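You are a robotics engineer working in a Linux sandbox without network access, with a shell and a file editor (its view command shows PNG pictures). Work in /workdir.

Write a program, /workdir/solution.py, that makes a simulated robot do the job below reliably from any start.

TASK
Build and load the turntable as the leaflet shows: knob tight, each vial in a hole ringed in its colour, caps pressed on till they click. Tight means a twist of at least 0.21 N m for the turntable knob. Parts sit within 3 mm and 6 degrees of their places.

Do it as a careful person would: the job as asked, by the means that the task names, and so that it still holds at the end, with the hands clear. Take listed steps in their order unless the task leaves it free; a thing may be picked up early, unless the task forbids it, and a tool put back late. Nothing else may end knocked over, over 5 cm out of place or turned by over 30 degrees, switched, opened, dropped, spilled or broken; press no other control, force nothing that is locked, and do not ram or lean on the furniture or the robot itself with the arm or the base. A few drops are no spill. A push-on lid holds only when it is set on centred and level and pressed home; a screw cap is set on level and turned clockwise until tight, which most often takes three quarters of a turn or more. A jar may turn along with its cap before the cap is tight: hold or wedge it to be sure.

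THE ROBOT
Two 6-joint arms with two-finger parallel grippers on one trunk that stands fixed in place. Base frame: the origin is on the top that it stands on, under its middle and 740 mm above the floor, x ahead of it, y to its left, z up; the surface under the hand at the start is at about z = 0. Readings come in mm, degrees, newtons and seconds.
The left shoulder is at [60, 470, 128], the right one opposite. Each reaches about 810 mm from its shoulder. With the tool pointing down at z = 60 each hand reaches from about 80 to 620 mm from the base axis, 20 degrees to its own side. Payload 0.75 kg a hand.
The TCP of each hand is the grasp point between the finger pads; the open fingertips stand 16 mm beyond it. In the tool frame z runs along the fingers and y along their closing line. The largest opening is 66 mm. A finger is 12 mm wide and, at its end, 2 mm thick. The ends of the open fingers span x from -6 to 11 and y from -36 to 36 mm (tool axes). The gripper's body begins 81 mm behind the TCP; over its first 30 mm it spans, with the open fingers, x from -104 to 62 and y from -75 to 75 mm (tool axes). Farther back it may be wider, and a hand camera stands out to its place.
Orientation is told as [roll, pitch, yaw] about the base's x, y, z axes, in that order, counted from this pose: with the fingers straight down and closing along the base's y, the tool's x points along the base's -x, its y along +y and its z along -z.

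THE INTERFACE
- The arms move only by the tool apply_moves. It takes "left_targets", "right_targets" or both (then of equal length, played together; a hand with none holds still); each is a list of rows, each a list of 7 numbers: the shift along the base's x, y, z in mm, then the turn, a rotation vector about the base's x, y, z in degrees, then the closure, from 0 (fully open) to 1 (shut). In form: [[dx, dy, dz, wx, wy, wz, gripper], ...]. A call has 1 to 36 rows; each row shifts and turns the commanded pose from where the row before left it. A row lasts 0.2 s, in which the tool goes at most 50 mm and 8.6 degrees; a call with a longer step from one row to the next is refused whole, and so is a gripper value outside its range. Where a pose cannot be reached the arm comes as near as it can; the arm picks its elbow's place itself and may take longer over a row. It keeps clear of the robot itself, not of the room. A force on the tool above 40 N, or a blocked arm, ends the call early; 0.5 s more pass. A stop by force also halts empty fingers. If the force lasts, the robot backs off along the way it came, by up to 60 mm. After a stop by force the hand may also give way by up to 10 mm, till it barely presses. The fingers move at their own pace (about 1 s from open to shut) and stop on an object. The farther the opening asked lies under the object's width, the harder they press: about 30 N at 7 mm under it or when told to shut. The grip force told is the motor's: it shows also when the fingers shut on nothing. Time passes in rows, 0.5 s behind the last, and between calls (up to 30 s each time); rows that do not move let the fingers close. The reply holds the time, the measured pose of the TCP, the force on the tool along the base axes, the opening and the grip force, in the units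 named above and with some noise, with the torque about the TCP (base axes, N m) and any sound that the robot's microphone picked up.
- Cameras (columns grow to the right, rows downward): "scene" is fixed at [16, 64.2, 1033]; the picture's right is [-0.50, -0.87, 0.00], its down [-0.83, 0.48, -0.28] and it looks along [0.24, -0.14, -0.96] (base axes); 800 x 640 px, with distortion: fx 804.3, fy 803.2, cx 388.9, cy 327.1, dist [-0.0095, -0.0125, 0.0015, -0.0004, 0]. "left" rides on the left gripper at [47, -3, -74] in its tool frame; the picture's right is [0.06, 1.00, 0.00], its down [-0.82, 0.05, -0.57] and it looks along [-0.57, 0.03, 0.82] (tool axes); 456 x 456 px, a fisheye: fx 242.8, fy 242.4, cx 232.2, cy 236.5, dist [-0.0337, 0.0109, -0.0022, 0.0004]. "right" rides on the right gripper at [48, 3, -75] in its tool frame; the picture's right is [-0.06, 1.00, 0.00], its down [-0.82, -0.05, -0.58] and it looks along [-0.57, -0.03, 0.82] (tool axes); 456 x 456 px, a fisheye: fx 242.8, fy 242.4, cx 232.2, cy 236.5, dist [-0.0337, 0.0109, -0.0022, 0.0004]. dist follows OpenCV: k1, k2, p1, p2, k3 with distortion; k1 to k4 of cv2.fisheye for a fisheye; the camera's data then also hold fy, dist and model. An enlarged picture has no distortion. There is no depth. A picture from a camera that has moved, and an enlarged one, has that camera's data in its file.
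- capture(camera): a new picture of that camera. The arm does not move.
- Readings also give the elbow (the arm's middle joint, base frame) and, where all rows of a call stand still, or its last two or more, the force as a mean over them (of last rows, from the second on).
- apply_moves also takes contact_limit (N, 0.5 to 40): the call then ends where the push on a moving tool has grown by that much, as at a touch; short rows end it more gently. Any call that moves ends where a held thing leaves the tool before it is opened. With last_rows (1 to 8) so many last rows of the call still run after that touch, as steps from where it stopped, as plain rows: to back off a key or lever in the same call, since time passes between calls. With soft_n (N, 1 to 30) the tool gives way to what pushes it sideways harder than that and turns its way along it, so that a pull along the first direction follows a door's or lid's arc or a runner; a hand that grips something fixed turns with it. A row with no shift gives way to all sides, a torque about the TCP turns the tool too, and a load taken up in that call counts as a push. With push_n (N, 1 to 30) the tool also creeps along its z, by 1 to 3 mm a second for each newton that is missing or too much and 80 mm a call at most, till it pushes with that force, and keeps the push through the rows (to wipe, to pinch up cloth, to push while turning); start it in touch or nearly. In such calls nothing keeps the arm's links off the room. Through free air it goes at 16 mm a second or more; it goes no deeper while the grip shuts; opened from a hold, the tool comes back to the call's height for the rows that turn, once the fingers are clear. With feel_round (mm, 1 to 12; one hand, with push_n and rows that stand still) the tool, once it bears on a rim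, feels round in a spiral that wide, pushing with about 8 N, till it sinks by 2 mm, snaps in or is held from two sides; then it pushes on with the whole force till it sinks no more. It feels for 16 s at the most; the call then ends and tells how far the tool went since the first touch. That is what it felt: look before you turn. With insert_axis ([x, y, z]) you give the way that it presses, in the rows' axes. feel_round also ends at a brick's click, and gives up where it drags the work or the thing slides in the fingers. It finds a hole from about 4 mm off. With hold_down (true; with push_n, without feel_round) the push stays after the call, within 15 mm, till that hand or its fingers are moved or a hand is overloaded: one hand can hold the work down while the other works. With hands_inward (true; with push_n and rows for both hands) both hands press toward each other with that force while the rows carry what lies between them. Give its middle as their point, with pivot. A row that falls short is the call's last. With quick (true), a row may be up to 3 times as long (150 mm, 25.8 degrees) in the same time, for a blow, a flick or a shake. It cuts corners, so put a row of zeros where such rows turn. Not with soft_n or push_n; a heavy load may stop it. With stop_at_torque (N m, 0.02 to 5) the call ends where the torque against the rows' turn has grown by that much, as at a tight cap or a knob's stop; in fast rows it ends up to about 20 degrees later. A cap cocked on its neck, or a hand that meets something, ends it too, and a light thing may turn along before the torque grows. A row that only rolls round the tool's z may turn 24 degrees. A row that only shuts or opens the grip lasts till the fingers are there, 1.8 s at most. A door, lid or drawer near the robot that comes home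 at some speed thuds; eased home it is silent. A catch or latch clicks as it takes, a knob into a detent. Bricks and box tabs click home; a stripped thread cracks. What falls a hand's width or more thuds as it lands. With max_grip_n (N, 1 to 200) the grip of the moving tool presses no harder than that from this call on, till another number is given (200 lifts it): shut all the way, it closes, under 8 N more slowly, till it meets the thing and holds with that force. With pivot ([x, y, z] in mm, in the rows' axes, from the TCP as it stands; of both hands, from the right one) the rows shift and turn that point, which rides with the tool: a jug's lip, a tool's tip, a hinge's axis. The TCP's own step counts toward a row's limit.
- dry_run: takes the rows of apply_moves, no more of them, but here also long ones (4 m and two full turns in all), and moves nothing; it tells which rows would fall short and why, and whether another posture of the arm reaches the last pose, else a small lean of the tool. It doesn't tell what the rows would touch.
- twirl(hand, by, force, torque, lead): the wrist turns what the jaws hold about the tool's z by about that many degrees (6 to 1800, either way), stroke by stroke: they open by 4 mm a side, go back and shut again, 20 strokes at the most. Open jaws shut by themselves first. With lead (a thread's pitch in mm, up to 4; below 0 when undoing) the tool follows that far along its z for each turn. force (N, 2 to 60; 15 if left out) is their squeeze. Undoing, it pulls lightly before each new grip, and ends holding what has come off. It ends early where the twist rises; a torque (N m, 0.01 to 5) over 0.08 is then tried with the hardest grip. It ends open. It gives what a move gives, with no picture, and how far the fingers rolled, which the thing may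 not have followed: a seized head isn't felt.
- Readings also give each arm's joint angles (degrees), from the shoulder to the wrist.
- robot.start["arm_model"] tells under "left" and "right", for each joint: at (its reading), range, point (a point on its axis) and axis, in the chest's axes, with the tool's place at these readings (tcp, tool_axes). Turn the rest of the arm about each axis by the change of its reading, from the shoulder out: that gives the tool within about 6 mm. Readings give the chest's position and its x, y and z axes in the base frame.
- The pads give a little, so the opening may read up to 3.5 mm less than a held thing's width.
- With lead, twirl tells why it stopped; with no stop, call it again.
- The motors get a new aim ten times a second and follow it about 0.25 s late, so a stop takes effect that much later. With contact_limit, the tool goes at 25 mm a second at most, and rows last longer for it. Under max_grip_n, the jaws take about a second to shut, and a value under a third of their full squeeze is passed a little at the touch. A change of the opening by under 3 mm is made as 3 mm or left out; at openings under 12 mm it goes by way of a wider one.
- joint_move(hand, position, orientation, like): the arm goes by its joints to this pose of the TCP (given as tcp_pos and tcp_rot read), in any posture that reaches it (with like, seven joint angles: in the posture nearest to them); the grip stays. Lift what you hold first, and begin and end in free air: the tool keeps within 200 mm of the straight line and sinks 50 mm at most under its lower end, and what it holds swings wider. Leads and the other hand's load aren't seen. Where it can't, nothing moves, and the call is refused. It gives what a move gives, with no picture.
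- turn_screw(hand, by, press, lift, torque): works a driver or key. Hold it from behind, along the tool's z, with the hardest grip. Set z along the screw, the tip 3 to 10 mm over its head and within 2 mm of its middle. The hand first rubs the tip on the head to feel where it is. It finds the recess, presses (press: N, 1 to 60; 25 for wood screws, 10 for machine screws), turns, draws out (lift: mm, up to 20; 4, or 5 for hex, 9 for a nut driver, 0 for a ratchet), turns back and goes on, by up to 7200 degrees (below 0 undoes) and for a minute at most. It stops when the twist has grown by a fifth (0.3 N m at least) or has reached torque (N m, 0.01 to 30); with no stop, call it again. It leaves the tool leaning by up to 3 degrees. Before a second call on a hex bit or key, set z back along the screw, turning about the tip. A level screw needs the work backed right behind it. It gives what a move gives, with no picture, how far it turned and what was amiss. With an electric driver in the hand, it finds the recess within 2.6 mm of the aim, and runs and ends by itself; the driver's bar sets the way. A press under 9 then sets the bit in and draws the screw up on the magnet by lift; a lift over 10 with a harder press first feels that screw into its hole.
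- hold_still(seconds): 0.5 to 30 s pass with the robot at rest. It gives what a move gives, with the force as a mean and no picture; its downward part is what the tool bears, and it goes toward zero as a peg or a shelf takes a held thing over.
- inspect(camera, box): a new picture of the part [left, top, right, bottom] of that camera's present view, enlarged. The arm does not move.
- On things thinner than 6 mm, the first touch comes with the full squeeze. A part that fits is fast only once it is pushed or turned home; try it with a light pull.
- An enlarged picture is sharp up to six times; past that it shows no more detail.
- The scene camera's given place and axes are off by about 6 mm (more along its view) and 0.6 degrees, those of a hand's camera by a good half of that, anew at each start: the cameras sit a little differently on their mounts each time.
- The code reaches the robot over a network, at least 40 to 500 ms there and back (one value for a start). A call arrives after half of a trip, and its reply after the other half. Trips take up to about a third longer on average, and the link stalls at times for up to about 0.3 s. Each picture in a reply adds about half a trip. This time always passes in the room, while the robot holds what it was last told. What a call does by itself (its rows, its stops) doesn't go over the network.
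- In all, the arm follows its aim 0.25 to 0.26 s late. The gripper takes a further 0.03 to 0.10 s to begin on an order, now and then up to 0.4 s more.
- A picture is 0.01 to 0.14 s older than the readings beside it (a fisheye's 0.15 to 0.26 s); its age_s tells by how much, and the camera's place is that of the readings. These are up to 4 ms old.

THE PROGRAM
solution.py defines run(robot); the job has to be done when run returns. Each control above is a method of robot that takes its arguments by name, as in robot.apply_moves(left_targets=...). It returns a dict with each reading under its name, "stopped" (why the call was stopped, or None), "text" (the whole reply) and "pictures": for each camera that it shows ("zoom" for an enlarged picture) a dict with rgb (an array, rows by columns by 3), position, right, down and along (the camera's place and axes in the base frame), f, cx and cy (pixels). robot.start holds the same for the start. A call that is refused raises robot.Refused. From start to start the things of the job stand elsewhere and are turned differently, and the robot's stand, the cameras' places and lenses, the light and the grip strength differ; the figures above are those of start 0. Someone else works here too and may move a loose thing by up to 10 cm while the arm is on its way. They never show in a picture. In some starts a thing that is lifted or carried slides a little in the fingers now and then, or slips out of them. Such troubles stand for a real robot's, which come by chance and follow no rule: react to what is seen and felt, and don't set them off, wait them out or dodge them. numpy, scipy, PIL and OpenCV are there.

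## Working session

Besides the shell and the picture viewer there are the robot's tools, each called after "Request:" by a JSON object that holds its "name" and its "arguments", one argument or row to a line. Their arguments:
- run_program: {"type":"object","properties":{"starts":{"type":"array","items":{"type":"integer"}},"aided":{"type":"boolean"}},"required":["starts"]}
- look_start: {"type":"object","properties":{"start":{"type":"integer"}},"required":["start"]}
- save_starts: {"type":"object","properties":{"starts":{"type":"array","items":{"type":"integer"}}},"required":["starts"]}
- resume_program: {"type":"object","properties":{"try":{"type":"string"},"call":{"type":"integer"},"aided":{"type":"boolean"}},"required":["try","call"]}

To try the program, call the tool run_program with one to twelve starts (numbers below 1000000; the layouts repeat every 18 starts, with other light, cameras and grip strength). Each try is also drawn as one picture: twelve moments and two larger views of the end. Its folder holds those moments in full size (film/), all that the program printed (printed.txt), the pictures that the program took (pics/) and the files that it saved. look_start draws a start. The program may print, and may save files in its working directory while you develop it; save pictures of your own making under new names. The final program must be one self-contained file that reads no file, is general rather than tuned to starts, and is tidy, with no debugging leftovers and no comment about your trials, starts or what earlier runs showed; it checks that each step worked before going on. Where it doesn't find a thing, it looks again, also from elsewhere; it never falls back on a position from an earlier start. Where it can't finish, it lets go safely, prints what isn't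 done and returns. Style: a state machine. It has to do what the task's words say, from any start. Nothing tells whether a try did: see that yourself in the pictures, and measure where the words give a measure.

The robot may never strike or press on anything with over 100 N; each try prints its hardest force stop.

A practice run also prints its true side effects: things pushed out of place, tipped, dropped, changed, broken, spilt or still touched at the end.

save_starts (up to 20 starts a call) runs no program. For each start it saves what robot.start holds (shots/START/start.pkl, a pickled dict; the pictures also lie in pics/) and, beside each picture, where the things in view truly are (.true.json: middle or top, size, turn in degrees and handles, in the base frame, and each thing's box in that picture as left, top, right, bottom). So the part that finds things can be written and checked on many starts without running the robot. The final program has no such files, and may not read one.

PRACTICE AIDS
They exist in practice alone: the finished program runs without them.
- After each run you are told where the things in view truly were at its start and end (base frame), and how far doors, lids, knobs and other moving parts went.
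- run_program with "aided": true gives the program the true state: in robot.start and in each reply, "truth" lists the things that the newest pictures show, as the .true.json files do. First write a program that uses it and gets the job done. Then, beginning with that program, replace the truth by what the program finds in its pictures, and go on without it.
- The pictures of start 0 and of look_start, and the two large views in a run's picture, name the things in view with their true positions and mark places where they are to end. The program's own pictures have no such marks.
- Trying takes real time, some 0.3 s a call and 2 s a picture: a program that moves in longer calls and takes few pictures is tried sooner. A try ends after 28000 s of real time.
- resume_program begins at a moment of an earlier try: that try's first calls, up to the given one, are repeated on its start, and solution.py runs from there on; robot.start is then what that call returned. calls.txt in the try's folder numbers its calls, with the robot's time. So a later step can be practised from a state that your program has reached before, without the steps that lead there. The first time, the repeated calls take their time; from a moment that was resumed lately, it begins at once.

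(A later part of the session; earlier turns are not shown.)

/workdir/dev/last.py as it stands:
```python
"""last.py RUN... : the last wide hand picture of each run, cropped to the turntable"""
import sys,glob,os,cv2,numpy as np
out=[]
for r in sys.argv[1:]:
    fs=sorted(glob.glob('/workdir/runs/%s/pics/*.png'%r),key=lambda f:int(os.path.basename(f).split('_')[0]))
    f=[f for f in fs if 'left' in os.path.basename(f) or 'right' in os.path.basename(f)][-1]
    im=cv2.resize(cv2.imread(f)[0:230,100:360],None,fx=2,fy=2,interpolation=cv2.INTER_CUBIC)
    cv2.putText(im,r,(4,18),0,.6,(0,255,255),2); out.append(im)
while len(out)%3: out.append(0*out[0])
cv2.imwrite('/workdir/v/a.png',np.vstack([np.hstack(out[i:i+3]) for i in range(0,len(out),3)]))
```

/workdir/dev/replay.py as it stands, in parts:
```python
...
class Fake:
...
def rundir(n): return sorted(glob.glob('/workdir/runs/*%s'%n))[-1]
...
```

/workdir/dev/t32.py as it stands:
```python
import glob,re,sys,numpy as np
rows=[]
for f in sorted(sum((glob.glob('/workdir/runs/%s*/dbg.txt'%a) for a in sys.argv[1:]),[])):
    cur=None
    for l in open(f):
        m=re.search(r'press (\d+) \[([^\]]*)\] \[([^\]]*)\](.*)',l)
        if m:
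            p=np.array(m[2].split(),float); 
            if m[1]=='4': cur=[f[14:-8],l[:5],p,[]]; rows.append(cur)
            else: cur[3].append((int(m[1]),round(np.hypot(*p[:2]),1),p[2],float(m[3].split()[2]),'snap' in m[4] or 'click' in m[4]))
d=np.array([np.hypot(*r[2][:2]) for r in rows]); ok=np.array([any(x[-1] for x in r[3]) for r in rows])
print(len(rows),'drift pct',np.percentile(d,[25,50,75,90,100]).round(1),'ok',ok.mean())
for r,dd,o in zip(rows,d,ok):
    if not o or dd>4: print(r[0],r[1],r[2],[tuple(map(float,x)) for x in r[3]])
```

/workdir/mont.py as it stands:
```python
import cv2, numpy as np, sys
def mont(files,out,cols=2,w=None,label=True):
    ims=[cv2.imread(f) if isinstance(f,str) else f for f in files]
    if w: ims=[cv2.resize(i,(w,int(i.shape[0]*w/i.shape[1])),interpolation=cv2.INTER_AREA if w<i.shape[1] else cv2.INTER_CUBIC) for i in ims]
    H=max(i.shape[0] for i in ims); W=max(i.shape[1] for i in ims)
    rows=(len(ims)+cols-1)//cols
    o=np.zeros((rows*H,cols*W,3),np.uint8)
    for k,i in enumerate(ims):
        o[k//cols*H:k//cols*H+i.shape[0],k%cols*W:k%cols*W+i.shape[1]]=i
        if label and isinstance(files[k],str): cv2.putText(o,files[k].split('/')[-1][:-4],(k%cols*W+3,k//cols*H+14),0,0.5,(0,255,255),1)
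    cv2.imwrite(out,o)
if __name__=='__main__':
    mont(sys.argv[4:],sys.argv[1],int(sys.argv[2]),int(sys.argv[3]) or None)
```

Request:
{"name": "run_program", "arguments": {
  "starts": [50,54,55,56,57,58,59,60,61,62]
}}

```text
start 50: the program ran to its end; ended at 1238 s after 648 calls; force stops 0; side effects: none; picture: runs/041_start50/film.png
truly, at the start (base frame, mm): turntable base middle [281.0, 36.0, 35.0], turned -100.0 degrees; brass spacer middle [114.0, 142.0, 8.0], turned 61.0 degrees; brass spacer middle [218.0, 168.0, 8.0], turned -156.0 degrees; brass spacer middle [406.0, 108.0, 8.0], turned 89.0 degrees; hole plate middle [249.0, 293.0, 9.0], turned 98.0 degrees; blue banded vial middle [321.0, -85.0, 23.0], turned -1.0 degrees; orange banded vial middle [261.0, -232.0, 23.0], turned 169.0 degrees; green banded vial middle [209.0, -191.0, 23.0], turned -105.0 degrees; orange banded vial middle [464.0, -319.0, 23.0], turned -80.0 degrees; green banded vial middle [70.0, -211.0, 23.0], turned -169.0 degrees; blue banded vial middle [108.0, -147.0, 23.0], turned -140.0 degrees; turntable knob middle [131.0, 61.0, 8.0], turned 51.0 degrees; snap cap middle [422.0, 156.0, 6.0], turned -94.0 degrees; snap cap middle [262.0, -189.0, 6.0], turned -167.0 degrees; snap cap middle [284.0, -288.0, 6.0], turned 70.0 degrees; snap cap middle [451.0, -265.0, 6.0], turned -20.0 degrees
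truly, at the end (base frame, mm): turntable base middle [281.0, 36.0, 35.0], turned -100.0 degrees; hole plate middle [281.0, 36.0, 49.0], turned -100.0 degrees; blue banded vial middle [220.0, 47.0, 47.0], turned -18.0 degrees; orange banded vial middle [229.0, 1.0, 47.0], turned -168.0 degrees; green banded vial middle [269.0, -24.0, 47.0], turned -101.0 degrees; orange banded vial middle [315.0, -15.0, 47.0], turned -29.0 degrees; green banded vial middle [342.0, 26.0, 47.0], turned 91.0 degrees; blue banded vial middle [332.0, 72.0, 47.0], turned -151.0 degrees; turntable knob middle [281.0, 36.0, 66.0], turned -8.0 degrees; snap cap middle [315.0, -15.0, 67.0], turned -106.0 degrees; snap cap middle [229.0, 1.0, 67.0], turned -101.0 degrees; snap cap middle [332.0, 72.0, 67.0], turned 104.0 degrees; snap cap middle [342.0, 26.0, 67.0], turned 29.0 degrees; snap cap middle [269.0, -24.0, 67.0], turned -34.0 degrees; snap cap middle [220.0, 47.0, 67.0], turned -152.0 degrees; rubber septum middle [269.0, 520.0, 35.0], turned -90.0 degrees
The turntable is built and loaded.
calls 648 real 644

start 54: the program ran to its end; ended at 1335 s after 668 calls; force stops 0; side effects: none; picture: runs/041_start54/film.png
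truly, at the start (base frame, mm): turntable base middle [352.0, -14.0, 35.0], turned -102.0 degrees; brass spacer middle [212.0, 227.0, 8.0], turned -121.0 degrees; brass spacer middle [219.0, 154.0, 8.0], turned -11.0 degrees; brass spacer middle [89.0, -3.0, 8.0], turned -9.0 degrees; hole plate middle [357.0, 211.0, 9.0], turned 168.0 degrees; blue banded vial middle [481.0, -348.0, 23.0], turned -125.0 degrees; orange banded vial middle [186.0, -111.0, 23.0], turned -65.0 degrees; green banded vial middle [99.0, -313.0, 23.0], turned 150.0 degrees; orange banded vial middle [188.0, -183.0, 23.0], turned 112.0 degrees; green banded vial middle [255.0, -219.0, 23.0], turned 102.0 degrees; blue banded vial middle [203.0, -375.0, 23.0], turned 137.0 degrees; turntable knob middle [211.0, 78.0, 8.0], turned 159.0 degrees; snap cap middle [224.0, -268.0, 6.0], turned -34.0 degrees; snap cap middle [143.0, -297.0, 6.0], turned -138.0 degrees; snap cap middle [322.0, -450.0, 6.0], turned -2.0 degrees; snap cap middle [63.0, -65.0, 6.0], turned -33.0 degrees
truly, at the end (base frame, mm): turntable base middle [352.0, -15.0, 35.0], turned -102.0 degrees; hole plate middle [351.0, -15.0, 49.0], turned -103.0 degrees; blue banded vial middle [291.0, -2.0, 47.0], turned -77.0 degrees; orange banded vial middle [298.0, -48.0, 47.0], turned -75.0 degrees; green banded vial middle [412.0, -28.0, 47.0], turned -147.0 degrees; orange banded vial middle [385.0, -67.0, 47.0], turned 99.0 degrees; green banded vial middle [338.0, -75.0, 47.0], turned 113.0 degrees; blue banded vial middle [404.0, 19.0, 47.0], turned -87.0 degrees; turntable knob middle [352.0, -15.0, 66.0], turned 124.0 degrees; snap cap middle [298.0, -48.0, 67.0], turned -16.0 degrees; snap cap middle [385.0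, -67.0, 67.0], turned -150.0 degrees; snap cap middle [404.0, 19.0, 67.0], turned 44.0 degrees; snap cap middle [338.0, -75.0, 67.0], turned -74.0 degrees; snap cap middle [291.0, -2.0, 67.0], turned -142.0 degrees; snap cap middle [412.0, -28.0, 68.0], turned 30.0 degrees; electrode holder middle [295.0, 480.0, 17.0], turned -90.0 degrees
fetch: the spacer is not where it was
The turntable is built and loaded.
calls 668 real 667

start 55: the program ran to its end; ended at 1241 s after 653 calls; force stops 0; side effects: none; picture: runs/041_start55/film.png
truly, at the start (base frame, mm): turntable base middle [347.0, -35.0, 35.0], turned -91.0 degrees; brass spacer middle [338.0, 389.0, 8.0], turned 104.0 degrees; brass spacer middle [149.0, 102.0, 8.0], turned -97.0 degrees; brass spacer middle [87.0, 181.0, 8.0], turned -164.0 degrees; hole plate middle [406.0, 209.0, 9.0], turned -94.0 degrees; blue banded vial middle [395.0, 89.0, 23.0], turned -93.0 degrees; orange banded vial middle [164.0, -362.0, 23.0], turned -56.0 degrees; green banded vial middle [474.0, -109.0, 23.0], turned 95.0 degrees; orange banded vial middle [102.0, -71.0, 23.0], turned -141.0 degrees; green banded vial middle [190.0, -128.0, 23.0], turned 161.0 degrees; blue banded vial middle [281.0, -187.0, 23.0], turned 153.0 degrees; turntable knob middle [247.0, 176.0, 8.0], turned -122.0 degrees; snap cap middle [493.0, -215.0, 6.0], turned 155.0 degrees; snap cap middle [462.0, -50.0, 6.0], turned -152.0 degrees; snap cap middle [315.0, -260.0, 6.0], turned 60.0 degrees; snap cap middle [170.0, -68.0, 6.0], turned -163.0 degrees
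truly, at the end (base frame, mm): turntable base middle [347.0, -35.0, 35.0], turned -91.0 degrees; hole plate middle [347.0, -34.0, 49.0], turned -91.0 degrees; blue banded vial middle [285.0, -33.0, 47.0], turned -110.0 degrees; orange banded vial middle [390.0, -79.0, 47.0], turned -44.0 degrees; green banded vial middle [346.0, -96.0, 47.0], turned 123.0 degrees; orange banded vial middle [302.0, -77.0, 47.0], turned -159.0 degrees; green banded vial middle [409.0, -35.0, 47.0], turned 114.0 degrees; blue banded vial middle [392.0, 9.0, 47.0], turned 121.0 degrees; turntable knob middle [347.0, -35.0, 66.0], turned -173.0 degrees; snap cap middle [390.0, -79.0, 67.0], turned -134.0 degrees; snap cap middle [302.0, -77.0, 67.0], turned -73.0 degrees; snap cap middle [346.0, -96.0, 68.0], turned 119.0 degrees; snap cap middle [285.0, -33.0, 67.0], turned -180.0 degrees; snap cap middle [409.0, -35.0, 67.0], turned -160.0 degrees; snap cap middle [392.0, 9.0, 67.0], turned -45.0 degrees; gas inlet tube middle [371.0, 470.0, 54.0], turned -90.0 degrees
The turntable is built and loaded.
calls 653 real 647

start 56: the program ran to its end; ended at 1275 s after 643 calls; force stops 0; side effects: none; picture: runs/041_start56/film.png
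truly, at the start (base frame, mm): turntable base middle [328.0, -26.0, 35.0], turned -4.0 degrees; brass spacer middle [232.0, -155.0, 8.0], turned -70.0 degrees; brass spacer middle [166.0, 45.0, 8.0], turned 168.0 degrees; brass spacer middle [178.0, 270.0, 8.0], turned 179.0 degrees; hole plate middle [338.0, 268.0, 9.0], turned -29.0 degrees; blue banded vial middle [162.0, -87.0, 23.0], turned -87.0 degrees; orange banded vial middle [316.0, -174.0, 23.0], turned -176.0 degrees; green banded vial middle [315.0, -344.0, 23.0], turned 90.0 degrees; orange banded vial middle [162.0, -375.0, 23.0], turned -179.0 degrees; green banded vial middle [631.0, -227.0, 23.0], turned -54.0 degrees; blue banded vial middle [172.0, -231.0, 23.0], turned 45.0 degrees; turntable knob middle [104.0, 134.0, 8.0], turned -85.0 degrees; snap cap middle [194.0, -34.0, 6.0], turned -3.0 degrees; snap cap middle [315.0, -302.0, 6.0], turned -5.0 degrees; snap cap middle [424.0, -144.0, 6.0], turned -19.0 degrees; snap cap middle [112.0, -229.0, 6.0], turned -59.0 degrees
truly, at the end (base frame, mm): turntable base middle [323.0, -28.0, 35.0], turned -2.0 degrees; hole plate middle [323.0, -27.0, 49.0], turned -1.0 degrees; blue banded vial middle [322.0, -90.0, 47.0], turned -104.0 degrees; orange banded vial middle [366.0, -73.0, 47.0], turned -164.0 degrees; green banded vial middle [324.0, 35.0, 47.0], turned 100.0 degrees; orange banded vial middle [368.0, 16.0, 47.0], turned -61.0 degrees; green banded vial middle [384.0, -30.0, 47.0], turned -27.0 degrees; blue banded vial middle [280.0, 17.0, 47.0], turned 44.0 degrees; turntable knob middle [323.0, -28.0, 66.0], turned 147.0 degrees; snap cap middle [322.0, -90.0, 67.0], turned -35.0 degrees; snap cap middle [368.0, 16.0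, 67.0], turned 24.0 degrees; snap cap middle [366.0, -73.0, 67.0], turned -6.0 degrees; snap cap middle [324.0, 35.0, 67.0], turned -78.0 degrees; snap cap middle [280.0, 17.0, 67.0], turned -1.0 degrees; snap cap middle [385.0, -30.0, 68.0], turned 7.0 degrees; rubber septum middle [319.0, 470.0, 35.0], turned -90.0 degrees
The turntable is built and loaded.
calls 643 real 666

start 57: the program ran to its end; ended at 1280 s after 695 calls; force stops 0; side effects: none; picture: runs/041_start57/film.png
truly, at the start (base frame, mm): turntable base middle [281.0, -23.0, 35.0], turned -88.0 degrees; brass spacer middle [222.0, 181.0, 8.0], turned -58.0 degrees; brass spacer middle [-13.0, 128.0, 8.0], turned 43.0 degrees; brass spacer middle [269.0, 99.0, 8.0], turned 136.0 degrees; hole plate middle [352.0, 225.0, 9.0], turned 7.0 degrees; blue banded vial middle [233.0, -186.0, 23.0], turned 134.0 degrees; orange banded vial middle [154.0, 149.0, 23.0], turned -12.0 degrees; green banded vial middle [93.0, -155.0, 23.0], turned -8.0 degrees; orange banded vial middle [366.0, -326.0, 23.0], turned 25.0 degrees; green banded vial middle [418.0, -90.0, 23.0], turned -116.0 degrees; blue banded vial middle [142.0, -138.0, 23.0], turned 133.0 degrees; turntable knob middle [95.0, 284.0, 8.0], turned 117.0 degrees; snap cap middle [544.0, -183.0, 6.0], turned 23.0 degrees; snap cap middle [416.0, 14.0, 6.0], turned -166.0 degrees; snap cap middle [312.0, -321.0, 6.0], turned 160.0 degrees; snap cap middle [50.0, -104.0, 6.0], turned 61.0 degrees
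truly, at the end (base frame, mm): turntable base middle [281.0, -23.0, 35.0], turned -88.0 degrees; hole plate middle [281.0, -24.0, 49.0], turned -88.0 degrees; blue banded vial middle [323.0, 21.0, 47.0], turned 135.0 degrees; orange banded vial middle [239.0, -69.0, 47.0], turned 24.0 degrees; green banded vial middle [344.0, -22.0, 47.0], turned -72.0 degrees; orange banded vial middle [327.0, -67.0, 47.0], turned 45.0 degrees; green banded vial middle [283.0, -86.0, 47.0], turned -105.0 degrees; blue banded vial middle [219.0, -25.0, 47.0], turned 135.0 degrees; turntable knob middle [281.0, -23.0, 66.0], turned 114.0 degrees; snap cap middle [327.0, -67.0, 67.0], turned 143.0 degrees; snap cap middle [239.0, -70.0, 68.0], turned 166.0 degrees; snap cap middle [283.0, -85.0, 68.0], turned 163.0 degrees; snap cap middle [344.0, -22.0, 67.0], turned 41.0 degrees; snap cap middle [219.0, -25.0, 68.0], turned -149.0 degrees; snap cap middle [323.0, 21.0, 67.0], turned -92.0 degrees; gas inlet tube middle [321.0, 520.0, 54.0], turned -90.0 degrees
The turntable is built and loaded.
calls 695 real 661

start 58: the program ran to its end; ended at 1186 s after 655 calls; force stops 0; side effects: none; picture: runs/041_start58/film.png
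truly, at the start (base frame, mm): turntable base middle [330.0, -90.0, 35.0], turned -79.0 degrees; brass spacer middle [78.0, -45.0, 8.0], turned 17.0 degrees; brass spacer middle [135.0, -211.0, 8.0], turned 44.0 degrees; brass spacer middle [93.0, 71.0, 8.0], turned -23.0 degrees; hole plate middle [374.0, 107.0, 9.0], turned -89.0 degrees; blue banded vial middle [474.0, -95.0, 23.0], turned 58.0 degrees; orange banded vial middle [589.0, -287.0, 23.0], turned 160.0 degrees; green banded vial middle [292.0, -231.0, 23.0], turned -145.0 degrees; orange banded vial middle [539.0, -276.0, 23.0], turned 164.0 degrees; green banded vial middle [130.0, -110.0, 23.0], turned -5.0 degrees; blue banded vial middle [318.0, -305.0, 23.0], turned 87.0 degrees; turntable knob middle [217.0, 228.0, 8.0], turned -29.0 degrees; snap cap middle [476.0, -49.0, 6.0], turned 106.0 degrees; snap cap middle [276.0, -475.0, 6.0], turned 153.0 degrees; snap cap middle [175.0, -263.0, 6.0], turned -133.0 degrees; snap cap middle [131.0, -306.0, 6.0], turned -155.0 degrees
truly, at the end (base frame, mm): turntable base middle [330.0, -89.0, 35.0], turned -79.0 degrees; hole plate middle [330.0, -90.0, 49.0], turned -80.0 degrees; blue banded vial middle [269.0, -101.0, 47.0], turned 69.0 degrees; orange banded vial middle [381.0, -126.0, 47.0], turned -84.0 degrees; green banded vial middle [342.0, -150.0, 47.0], turned -119.0 degrees; orange banded vial middle [295.0, -141.0, 47.0], turned 136.0 degrees; green banded vial middle [392.0, -79.0, 47.0], turned -37.0 degrees; blue banded vial middle [366.0, -38.0, 47.0], turned 128.0 degrees; turntable knob middle [330.0, -89.0, 66.0], turned -52.0 degrees; snap cap middle [342.0, -150.0, 67.0], turned 118.0 degrees; snap cap middle [366.0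, -38.0, 67.0], turned -148.0 degrees; snap cap middle [269.0, -101.0, 67.0], turned -142.0 degrees; snap cap middle [392.0, -79.0, 67.0], turned -157.0 degrees; snap cap middle [381.0, -126.0, 68.0], turned 101.0 degrees; snap cap middle [295.0, -141.0, 67.0], turned 129.0 degrees; electrode holder middle [345.0, 480.0, 17.0], turned -90.0 degrees
The turntable is built and loaded.
calls 655 real 647

start 59: the program ran to its end; ended at 1164 s after 639 calls; force stops 0; side effects: none; picture: runs/041_start59/film.png
truly, at the start (base frame, mm): turntable base middle [343.0, -62.0, 35.0], turned 7.0 degrees; brass spacer middle [206.0, 338.0, 8.0], turned 145.0 degrees; brass spacer middle [454.0, 77.0, 8.0], turned 65.0 degrees; brass spacer middle [254.0, 252.0, 8.0], turned -116.0 degrees; hole plate middle [397.0, 245.0, 9.0], turned -172.0 degrees; blue banded vial middle [355.0, -395.0, 23.0], turned -44.0 degrees; orange banded vial middle [575.0, -161.0, 23.0], turned -58.0 degrees; green banded vial middle [535.0, -206.0, 23.0], turned -58.0 degrees; orange banded vial middle [224.0, -338.0, 23.0], turned -97.0 degrees; green banded vial middle [490.0, -154.0, 23.0], turned -125.0 degrees; blue banded vial middle [269.0, -186.0, 23.0], turned -139.0 degrees; turntable knob middle [192.0, 55.0, 8.0], turned 127.0 degrees; snap cap middle [591.0, -238.0, 6.0], turned 84.0 degrees; snap cap middle [463.0, -24.0, 6.0], turned 77.0 degrees; snap cap middle [146.0, -228.0, 6.0], turned 27.0 degrees; snap cap middle [185.0, -46.0, 6.0], turned -29.0 degrees
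truly, at the end (base frame, mm): turntable base middle [353.0, -4.0, 35.0], turned -8.0 degrees; hole plate middle [353.0, -4.0, 49.0], turned -7.0 degrees; blue banded vial middle [315.0, 45.0, 47.0], turned -15.0 degrees; orange banded vial middle [391.0, -54.0, 47.0], turned -141.0 degrees; green banded vial middle [361.0, 58.0, 47.0], turned -1.0 degrees; orange banded vial middle [401.0, 34.0, 47.0], turned 151.0 degrees; green banded vial middle [415.0, -11.0, 47.0], turned -103.0 degrees; blue banded vial middle [346.0, -66.0, 47.0], turned -131.0 degrees; turntable knob middle [353.0, -4.0, 66.0], turned 85.0 degrees; snap cap middle [415.0, -11.0, 68.0], turned 122.0 degrees; snap cap middle [346.0, -66.0, 68.0], turned -170.0 degrees; snap cap middle [315.0, 45.0, 67.0], turned 21.0 degrees; snap cap middle [391.0, -54.0, 67.0], turned -53.0 degrees; snap cap middle [401.0, 34.0, 67.0], turned -12.0 degrees; snap cap middle [361.0, 58.0, 67.0], turned 120.0 degrees; rubber septum middle [319.0, 470.0, 35.0], turned -90.0 degrees
The turntable is built and loaded.
calls 639 real 611

start 60: the program ran to its end; ended at 1215 s after 631 calls; force stops 0; side effects: none; picture: runs/041_start60/film.png
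truly, at the start (base frame, mm): turntable base middle [206.0, -60.0, 35.0], turned -81.0 degrees; brass spacer middle [-34.0, 148.0, 8.0], turned 101.0 degrees; brass spacer middle [55.0, 68.0, 8.0], turned 159.0 degrees; brass spacer middle [159.0, 70.0, 8.0], turned 104.0 degrees; hole plate middle [287.0, 191.0, 9.0], turned -90.0 degrees; blue banded vial middle [347.0, -113.0, 23.0], turned -148.0 degrees; orange banded vial middle [192.0, -286.0, 23.0], turned 94.0 degrees; green banded vial middle [418.0, -348.0, 23.0], turned 89.0 degrees; orange banded vial middle [147.0, -308.0, 23.0], turned -5.0 degrees; green banded vial middle [132.0, -362.0, 23.0], turned 36.0 degrees; blue banded vial middle [469.0, -244.0, 23.0], turned 10.0 degrees; turntable knob middle [276.0, 365.0, 8.0], turned 143.0 degrees; snap cap middle [106.0, 117.0, 6.0], turned -23.0 degrees; snap cap middle [332.0, -417.0, 6.0], turned -34.0 degrees; snap cap middle [-17.0, -149.0, 6.0], turned -35.0 degrees; snap cap middle [73.0, -172.0, 6.0], turned -1.0 degrees
truly, at the end (base frame, mm): turntable base middle [206.0, -60.0, 35.0], turned -82.0 degrees; hole plate middle [206.0, -60.0, 49.0], turned -82.0 degrees; blue banded vial middle [145.0, -69.0, 47.0], turned -123.0 degrees; orange banded vial middle [169.0, -111.0, 47.0], turned 118.0 degrees; green banded vial middle [267.0, -51.0, 47.0], turned 113.0 degrees; orange banded vial middle [257.0, -97.0, 47.0], turned -14.0 degrees; green banded vial middle [215.0, -121.0, 47.0], turned 46.0 degrees; blue banded vial middle [244.0, -11.0, 47.0], turned 66.0 degrees; turntable knob middle [206.0, -60.0, 66.0], turned 75.0 degrees; snap cap middle [256.0, -97.0, 68.0], turned -42.0 degrees; snap cap middle [244.0, -11.0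, 68.0], turned 21.0 degrees; snap cap middle [267.0, -51.0, 67.0], turned -86.0 degrees; snap cap middle [145.0, -69.0, 67.0], turned -6.0 degrees; snap cap middle [215.0, -121.0, 68.0], turned 48.0 degrees; snap cap middle [169.0, -111.0, 68.0], turned 179.0 degrees; gas inlet tube middle [271.0, 470.0, 54.0], turned -90.0 degrees
The turntable is built and loaded.
calls 631 real 645

start 61: the program ran to its end; ended at 1155 s after 664 calls; force stops 0; side effects: none; picture: runs/041_start61/film.png
truly, at the start (base frame, mm): turntable base middle [272.0, -77.0, 35.0], turned -98.0 degrees; brass spacer middle [145.0, -89.0, 8.0], turned -69.0 degrees; brass spacer middle [400.0, 5.0, 8.0], turned 17.0 degrees; brass spacer middle [220.0, 54.0, 8.0], turned -113.0 degrees; hole plate middle [346.0, 261.0, 9.0], turned -3.0 degrees; blue banded vial middle [244.0, -419.0, 23.0], turned 33.0 degrees; orange banded vial middle [410.0, -64.0, 23.0], turned 107.0 degrees; green banded vial middle [117.0, -217.0, 23.0], turned -95.0 degrees; orange banded vial middle [285.0, -210.0, 23.0], turned -83.0 degrees; green banded vial middle [74.0, -311.0, 23.0], turned 132.0 degrees; blue banded vial middle [211.0, -353.0, 23.0], turned 166.0 degrees; turntable knob middle [144.0, 239.0, 8.0], turned 87.0 degrees; snap cap middle [80.0, 45.0, 6.0], turned -168.0 degrees; snap cap middle [182.0, -225.0, 6.0], turned 121.0 degrees; snap cap middle [184.0, -441.0, 6.0], turned -65.0 degrees; snap cap middle [467.0, -315.0, 6.0], turned -29.0 degrees
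truly, at the end (base frame, mm): turntable base middle [270.0, -84.0, 35.0], turned -98.0 degrees; hole plate middle [270.0, -83.0, 49.0], turned -98.0 degrees; blue banded vial middle [320.0, -46.0, 47.0], turned 85.0 degrees; orange banded vial middle [307.0, -132.0, 47.0], turned 97.0 degrees; green banded vial middle [262.0, -145.0, 47.0], turned -103.0 degrees; orange banded vial middle [221.0, -120.0, 47.0], turned -122.0 degrees; green banded vial middle [331.0, -92.0, 47.0], turned 45.0 degrees; blue banded vial middle [209.0, -75.0, 47.0], turned -172.0 degrees; turntable knob middle [270.0, -84.0, 66.0], turned 54.0 degrees; snap cap middle [331.0, -92.0, 67.0], turned -177.0 degrees; snap cap middle [209.0, -75.0, 67.0], turned 129.0 degrees; snap cap middle [262.0, -145.0, 68.0], turned -14.0 degrees; snap cap middle [307.0, -132.0, 67.0], turned 5.0 degrees; snap cap middle [221.0, -121.0, 68.0], turned 135.0 degrees; snap cap middle [320.0, -46.0, 68.0], turned -68.0 degrees; black indicator electrode middle [321.0, 460.0, 56.0], turned -90.0 degrees
The turntable is built and loaded.
calls 664 real 639

start 62: the program ran to its end; ended at 1144 s after 636 calls; force stops 0; side effects: none; picture: runs/041_start62/film.png
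truly, at the start (base frame, mm): turntable base middle [350.0, -49.0, 35.0], turned -91.0 degrees; brass spacer middle [301.0, -243.0, 8.0], turned -44.0 degrees; brass spacer middle [388.0, 60.0, 8.0], turned -51.0 degrees; brass spacer middle [411.0, 104.0, 8.0], turned -122.0 degrees; hole plate middle [289.0, 264.0, 9.0], turned -14.0 degrees; blue banded vial middle [487.0, -61.0, 23.0], turned -156.0 degrees; orange banded vial middle [62.0, -310.0, 23.0], turned -57.0 degrees; green banded vial middle [482.0, -203.0, 23.0], turned -92.0 degrees; orange banded vial middle [48.0, -243.0, 23.0], turned 77.0 degrees; green banded vial middle [207.0, -272.0, 23.0], turned -82.0 degrees; blue banded vial middle [215.0, 76.0, 23.0], turned -56.0 degrees; turntable knob middle [130.0, 91.0, 8.0], turned 80.0 degrees; snap cap middle [285.0, -178.0, 6.0], turned -51.0 degrees; snap cap middle [303.0, -423.0, 6.0], turned -87.0 degrees; snap cap middle [112.0, -86.0, 6.0], turned 58.0 degrees; snap cap middle [463.0, 83.0, 6.0], turned -137.0 degrees
truly, at the end (base frame, mm): turntable base middle [352.0, -52.0, 35.0], turned -95.0 degrees; brass spacer middle [343.0, -19.0, 32.0], turned 11.0 degrees; hole plate middle [353.0, -53.0, 49.0], turned -95.0 degrees; blue banded vial middle [400.0, -14.0, 47.0], turned -115.0 degrees; orange banded vial middle [392.0, -100.0, 47.0], turned -92.0 degrees; green banded vial middle [415.0, -58.0, 47.0], turned -112.0 degrees; orange banded vial middle [305.0, -93.0, 47.0], turned 56.0 degrees; green banded vial middle [347.0, -114.0, 47.0], turned -72.0 degrees; blue banded vial middle [291.0, -47.0, 47.0], turned -63.0 degrees; turntable knob middle [352.0, -52.0, 66.0], turned 27.0 degrees; snap cap middle [305.0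, -93.0, 67.0], turned -34.0 degrees; snap cap middle [415.0, -58.0, 67.0], turned -48.0 degrees; snap cap middle [392.0, -100.0, 67.0], turned 23.0 degrees; snap cap middle [347.0, -114.0, 67.0], turned -157.0 degrees; snap cap middle [400.0, -14.0, 67.0], turned 27.0 degrees; snap cap middle [291.0, -47.0, 67.0], turned 127.0 degrees
fetch: the cap is not where it was
The turntable is built and loaded.
calls 636 real 620
```

```bash
cd /workdir/dev; cp ../solution.py /tmp/sol041.py; for d in ../runs/041_*; do echo $(basename $d) "twist:" $(grep '] twist' $d/dbg.txt | awk '{print $3}' | sort -n | tail -1) "snaps:" $(grep -c 'press.*\(snap\|click\)' $d/dbg.txt) "troubles:" $(grep -c TROUBLE $d/dbg.txt) $(grep '] corner' $d/dbg.txt | cut -d' ' -f3- | tr -d '\n') $(grep -h found $d/dbg.txt | cut -d' ' -f3- | tr -d "' "); done; python3 last.py 041_start50 041_start54 041_start55 041_start56 041_start57 041_start58 041_start59 041_start60 041_start61 041_start62
```

```text
041_start50 twist: 0.38 snaps: 6 troubles: 0 [-3.6 9.0 0.0][ 0.4 -1.2 0.0] {spacer:3,plate:1,knob:1,cap:6,blue:2,green:2,orange:2}
041_start54 twist: 0.41 snaps: 5 troubles: 1 [ 9.6 -0.9 0.0][-0.6 -3.9 0.0] {spacer:3,plate:1,knob:1,cap:6,blue:2,green:2,orange:2}
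041_start55 twist: 0.37 snaps: 5 troubles: 0 [11.7 2.2 0.0][-0.1 -5.3 0.0] {spacer:3,plate:1,knob:1,cap:6,blue:2,green:2,orange:2}
041_start56 twist: 0.36 snaps: 5 troubles: 0 [15.5 -1.0 0.0][-2.8 -4.4 0.0] {spacer:3,plate:1,knob:1,cap:6,blue:2,green:2,orange:2}
041_start57 twist: 0.35 snaps: 3 troubles: 0 [3.4 2.0 0.0][ 0.5 -2.8 0.0] {spacer:3,plate:1,knob:1,cap:6,blue:2,green:2,orange:2}
041_start58 twist: 0.41 snaps: 5 troubles: 0 [7.5 6.3 0.0][-0.2 -5.9 0.0] {spacer:3,plate:1,knob:1,cap:6,blue:2,green:2,orange:2}
041_start59 twist: 0.37 snaps: 4 troubles: 0 [ 7.6 -0.2 0.0][-3.6 -1.1 0.0] {spacer:3,plate:1,knob:1,cap:6,blue:2,green:2,orange:2}
041_start60 twist: 0.38 snaps: 2 troubles: 0 [16.1 3.4 0.0][ 1.7 -2.6 0.0] {spacer:3,plate:1,knob:1,cap:6,blue:2,green:2,orange:2}
041_start61 twist: 0.35 snaps: 3 troubles: 0 [24.5 4.9 0.0][-6.5 -3.7 0.0] {spacer:3,plate:1,knob:1,cap:6,blue:2,green:2,orange:2}
041_start62 twist: 0.38 snaps: 6 troubles: 1 [14.5 6.7 0.0][-2.3 -5.5 0.0] {spacer:3,plate:1,knob:1,cap:6,blue:2,green:2,orange:2}
```

View /workdir/v/a.png

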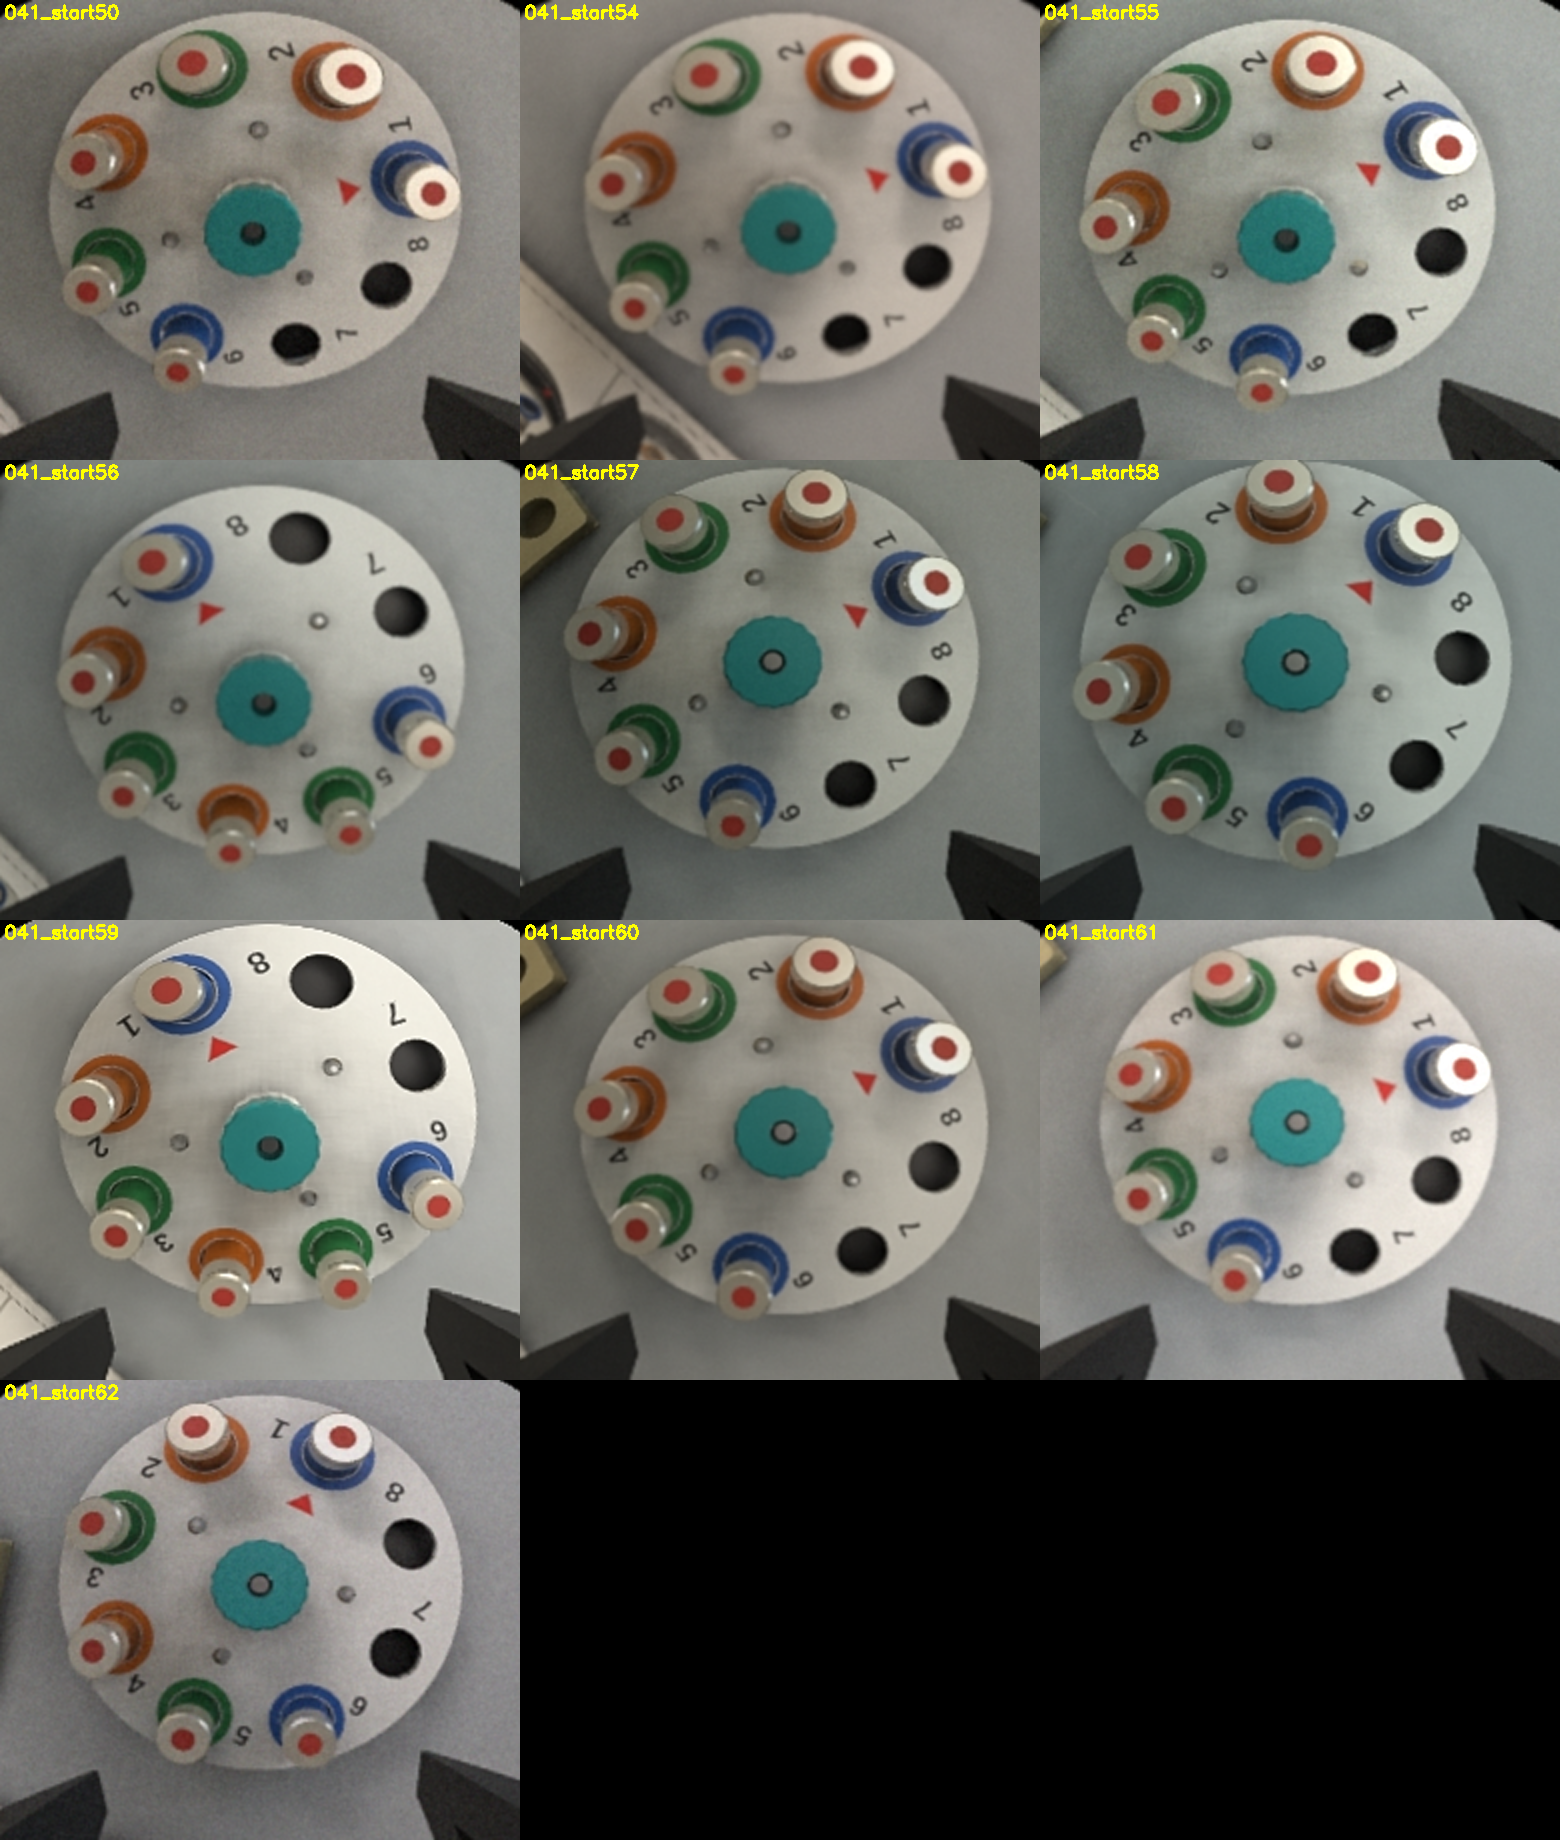

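```bash
cd /workdir/dev; cat > t40.py <<'E'
import replay as R, glob, sys, os, re
for d in sorted(glob.glob('/workdir/runs/%s*'%sys.argv[1])):
    f=R.Fake(d); out=[]
    for i,(n,kw,r) in enumerate(f.log):
        if isinstance(r,dict) and r.get('heard'):
            out.append('%d:%s:%s'%(i+1,re.sub(r'[^a-z]','',str(r['heard']))[:14],kw.get('push_n',kw.get('contact_limit',''))))
    print(os.path.basename(d),' '.join(out))
E
python3 t40.py 041; grep -n -A22 '== cap in hole 1' ../runs/041_start60/dbg.txt | cut -c1-150 | tail -16;  grep -A45 '== cap in hole 1' ../runs/041_start60/dbg.txt | grep 'press\|in place' | cut -c1-150
```

```text
041_start50 442:snap:17 475:snap:17 510:snap:17 551:snap:17 587:snap:17 626:snap:17
041_start54 471:snap:17 509:snap:17 543:snap:17 575:snap:17 600:snap: 646:snap:17
041_start55 454:snap:17 494:snap:17 516:snap: 557:snap:17 594:snap:22 631:snap:17
041_start56 457:snap:17 487:snap:17 513:snap: 552:snap:17 583:snap:17 621:snap:17
041_start57 499:snap: 525:snap: 568:snap: 608:snap:17 642:snap:17 673:snap:17
041_start58 461:snap:17 497:snap:17 531:snap:17 554:snap: 596:snap:17 633:snap:22
041_start59 436:snap: 476:snap:22 507:snap: 550:snap:17 582:snap:17 617:snap:17
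041_start60 448:snap:17 476:snap: 507:snap: 538:snap: 577:snap:17 601:snap:
041_start61 473:snap:17 498:snap: 529:snap: 578:snap:18 611:snap:17 633:snap:
041_start62 437:snap:17 477:snap:17 510:snap:17 545:snap:17 579:snap:17 614:snap:17
239-[430] align [0.5 2.1] 2.3 15.8
240-[431] align [1.1 1.0] 0.44 8.84
241-[432] align [-0.0  0.7] 0.55 4.01
242-[433] align [-0.0  0.9] 0.53 3.61
243-[434] align [-1.0 -0.5] 0.75 3.1
244-[435] align [ 1.2 -0.2] 0.51 2.76
245-[436] align [0.0 0.5] 0.56 2.22
246-[437] entry [-0.1  0.7  8.0]  [-0.4  0.9  4.1]
247-[438] bear 4 [-0.1  0.7  7.9]  [0.1 0.0 5.1] 
248-[439] bear 8 [-0.5 -0.6 -0.3] stopped in row 4: it sank and bears again, or is held from two sides [-0.4 -0.7  5.6] 
249-[442] turntable [-0.0 -0.1  0.2] [ 0.1  0.1 -0.0] 0.9 134
250-[443] in place [-0.3 -1.4  0.0] 1.0 40
251-[444] align [-1.1  1.9] 2.39 17.07
252-[445] align [-1.1  0.0] 0.13 8.37
253-[446] align [ 0.9 -0.7] 0.7 3.17
254-[447] press 4 [-1.1  0.6  1.2] [-0.6 -1.4  5.7]  
[443] in place [-0.3 -1.4  0.0] 1.0 40
[447] press 4 [-1.1  0.6  1.2] [-0.6 -1.4  5.7]  
[448] press 17 [-1.9  1.3 -0.6] [-0.7 -0.9 20.2] snap 
[453] in place [ 0.4 -0.2 -1.1] 1.0 40
[479] in place [-1.1 -1.3 -0.2] 1.0 40
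```

```bash
cd /workdir/dev; python3 - <<'E'
import replay as R
f=R.Fake(R.rundir('041_start60'))
for c in (474,475,476,477,478,507,601):
    n,kw,r=f.log[c-1]; print(c,n,{k:(v if 'targets' not in k else len(v)) for k,v in kw.items()},r.get('heard'),r.get('left_contact_force'),r.get('right_contact_force'),r.get('left_finger_gap'),r.get('right_finger_gap'))
E
awk '/== cap in hole 2/,/== cap in hole 3/' ../runs/041_start60/dbg.txt | tail -16 | cut -c1-170; python3 t32.py 041 | tail -20
```

```text
474 apply_moves {'right_targets': 6, 'contact_limit': 14.0} None [0.3, 0.5, 0.5] [-0.2, -1.0, -0.3] 43.6 18.8
475 apply_moves {'right_targets': 11, 'push_n': 4, 'insert_axis': [-0.0, -0.0, -1.0]} None [0.2, 0.4, 0.3] [0.4, 0.0, 6.6] 43.6 18.8
476 apply_moves {'right_targets': 1} snap [0.8, 0.1, 0.1] [-1.6, -1.5, -1.6] 43.6 27.6
477 apply_moves {'right_targets': 7} None [-0.8, -0.2, 0.4] [-0.5, 0.3, -2.3] 43.6 27.6
478 capture {'camera': 'right'} None None None None None
507 apply_moves {'right_targets': 1} snap [0.1, -0.5, 0.4] [0.9, 0.0, -0.1] 43.6 27.6
601 apply_moves {'right_targets': 1} snap [0.2, 0.4, 0.1] [0.0, -1.5, -0.3] 43.6 28.4
[469] align [-0.1  0.9] 0.7 4.6
[470] align [ 0.5 -1.1] 0.91 3.74
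[471] align [-1.2  0.6] 0.57 3.66
[472] align [1.1 0.6] 0.8 3.43
[473] align [-0.1 -0.6] 0.52 3.22
[474] entry [-0.5  0.1  6.7]  [-0.2 -1.0 -0.3]
[475] bear 4 [-1.2 -1.3 -0.5]  [0.4 0.0 6.6] 
[478] turntable [ 0.4 -0.1 -0.3] [-0.1 -0.1 -0.1] 0.89 85
[479] in place [-1.1 -1.3 -0.2] 1.0 40
[480] align [1.2 4.9] 1.63 13.21
[481] align [-0.0 -0.3] 0.49 6.03
[482] press 4 [-0.7  0.1  1.2] [-0.1 -1.6  6.1]  
[483] press 17 [-0.5  0.4  0.9] [-0.2 -0.9 21.4]  
[487] turntable [-0.3  0.1  0.1] [ 0.0  0.0 -0.0] 0.88 103
[488] in place [-0.3  0.3 -0.2] 1.0 40
[488] == cap in hole 3 right 19.0 0.91 [338.2  81.5  -0.0]
61 drift pct [0.7 1.1 1.4 1.9 3. ] ok 0.7213114754098361
041_start54 [607] [1.6 2.2 1.2] [(17.0, 4.6, 0.7, 17.7, 0.0)]
041_start55 [524] [0.5 1.2 1.3] [(17.0, 2.2, 0.9, 20.2, 0.0)]
041_start56 [519] [0.7 0.9 1.3] [(17.0, 1.8, 1.1, 17.8, 0.0)]
041_start57 [500] [-0.8 -0.7  2.3] [(17.0, 1.8, 1.9, 18.9, 0.0)]
041_start57 [535] [-0.6  0.8  2.7] [(17.0, 1.2, 2.1, 17.2, 0.0)]
041_start57 [574] [-0.3 -0.6  0.1] [(17.0, 0.9, -0.5, 18.7, 0.0)]
041_start58 [561] [-0.6  0.3  0.3] [(17.0, 1.2, -0.0, 18.0, 0.0)]
041_start59 [442] [-0.3 -0.3  0.4] [(17.0, 0.2, -0.6, 19.1, 0.0)]
041_start59 [515] [-1.6  0.3  0.2] [(17.0, 1.9, -0.7, 18.1, 0.0)]
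041_start60 [482] [-0.7  0.1  1.2] [(17.0, 0.6, 0.9, 21.4, 0.0)]
041_start60 [514] [0.3 0.4 1. ] [(17.0, 2.9, 0.1, 21.4, 0.0)]
041_start60 [544] [0.5 1.4 1.4] [(17.0, 3.8, 0.6, 20.1, 0.0)]
041_start60 [608] [ 0.7 -0.8  1.6] [(17.0, 1.1, 1.2, 19.1, 0.0)]
041_start61 [505] [-0.5  0.1  0.7] [(17.0, 1.1, 0.5, 20.6, 0.0)]
041_start61 [535] [ 0.4 -0.5  0.8] [(17.0, 1.6, 0.1, 19.5, 0.0)]
041_start61 [567] [ 2.1 -2.1  1.3] [(17.0, 5.2, -0.3, 19.1, 0.0)]
041_start61 [641] [-1.3  0.8  1.2] [(17.0, 1.6, 0.7, 18.5, 0.0)]
```

```bash
cd /workdir; cp -r src bak/src_v5; grep -n '.\{121,\}' src/*.py | grep -v 'dbg(' | cut -c1-170; cat dev/harness.py; grep -h TROUBLE runs/0{34,35,36,37,40,41}_*/dbg.txt | cut -d' ' -f3- | cut -c1-60 | sort | uniq -c | sort -rn
```

```text
src/d_arm.py:184:        covariance = 4 * np.linalg.inv(fit.firmness + 1e-6 * np.eye(6)) + np.diag(self.NOISE ** 2) + np.outer(depth, depth)
src/e_world.py:101:        self.slots += [Slot(colour, flat(place, BASE_TOP), f'vial in hole {index + 1}') for index, colour, place in holes]
src/f_plan.py:146:        spare = min((world.clearance(tools, balls, posts) - needed).min(), (lowest - np.minimum(25, .2 * away.min(1))).min())
src/h_skills.py:128:        fit = fit_shape(view, self.shape(held.kind), guess, [2, .7, 2, 1, 5, 2 if held.kind == 'plate' else .01], 2.5, axes)
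src/h_skills.py:147:        """Look at the whole turntable, with the hand turned about as it will be for the work; find it anew if need be."""

# ---- development harness (not part of the final program)
import pickle as _pk, traceback as _tb, time as _tm, sys as _sys, types as _ty, os as _os, io as _io
np.set_printoptions(precision=1,suppress=True,linewidth=220,floatmode='fixed')
_DBG=[]
class _P(_pk.Pickler):
    def persistent_id(s,o):
        if isinstance(o,_Proxy): return 'robot'
        if isinstance(o,type) and globals().get(o.__name__) is o and o.__module__==Pose.__module__: return o.__name__
class _U(_pk.Unpickler):
    def persistent_load(s,n): return s.robot if n=='robot' else globals()[n]
def dbg(*a):
    if a[0]=='state':
        if not _Proxy.echo:
            _os.makedirs('snap',exist_ok=True); _P(open('snap/%d_%s.pkl'%(len(_Proxy.log)+_Proxy.first,a[1]),'wb')).dump(a[2])
        a=a[:2]
        if a[1] in('fetch','place','choose','fill','check_cap','press_cap','turn_knob','check_knob'): return
    _DBG.append('[%d] '%(len(_Proxy.log)+_Proxy.first)+' '.join(str(round(x,2)) if isinstance(x,float) else str(x) for x in a).replace('the force on the tool changed by as much as was asked','TOUCH').replace("; the commanded pose now lies on the row's line, as far along as the tool got",'').replace('; the commanded pose is now the measured one','').replace(' (left hand)','').replace(' (right hand)',''))
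    if _Proxy.echo: print(_DBG[-1])
def _strip(r):
    r=dict(r); r['pictures']={k:{a:b for a,b in p.items() if a!='rgb'} for k,p in r.get('pictures',{}).items()}; return r
class _Proxy:
    log=[]; echo=False; first=0
    def __init__(s,r): s._r=r; s.start=r.start; s.Refused=r.Refused
    def __getattr__(s,n):
        f=getattr(s._r,n)
        def g(**k):
            try: r=f(**k)
            except s.Refused as e:
                s.log.append((n,k,'REFUSED '+str(e))); raise
            s.log.append((n,k,_strip(r))); return r
        return g
_run=run
def run(robot):
    p=_Proxy(robot); t=_tm.time()
    try:
        if globals().get('RESUME'):
            u=_U(open(RESUME,'rb')); u.robot=p; job=u.load(); n,name=_os.path.basename(RESUME)[:-4].split('_',1); _Proxy.first=int(n)
            globals().get('resumed',lambda job,name:job.work(getattr(job,name)))(job,name)
        else: _run(p)
    except Exception: print(_tb.format_exc()[-900:])
    finally:
        if not _Proxy.echo:
            _pk.dump((robot.start,p.log),open('calls.pkl','wb')); open('dbg.txt','w').write('\n'.join(_DBG)+'\n')
        print('calls',len(p.log),'real %d'%(_tm.time()-t))
     18 the hand cannot bring the cap in hole 1 to its place   
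     10 the cap is not where it was   
      3 the spacer is not where it was   
      3 the orange is not where it was   
      2 no part for the hole plate is to be had   
      1 the right arm was stopped on its way stopped in row 9: the h
      1 the right arm was stopped on its way stopped in row 5: the h
      1 the right arm was stopped on its way stopped in row 4: the h
      1 the right arm was stopped on its way stopped in row 13: the 
      1 the knob is not in its place   
      1 the hand cannot bring the vial in hole 5 to its place   
      1 the cap does not click   
```

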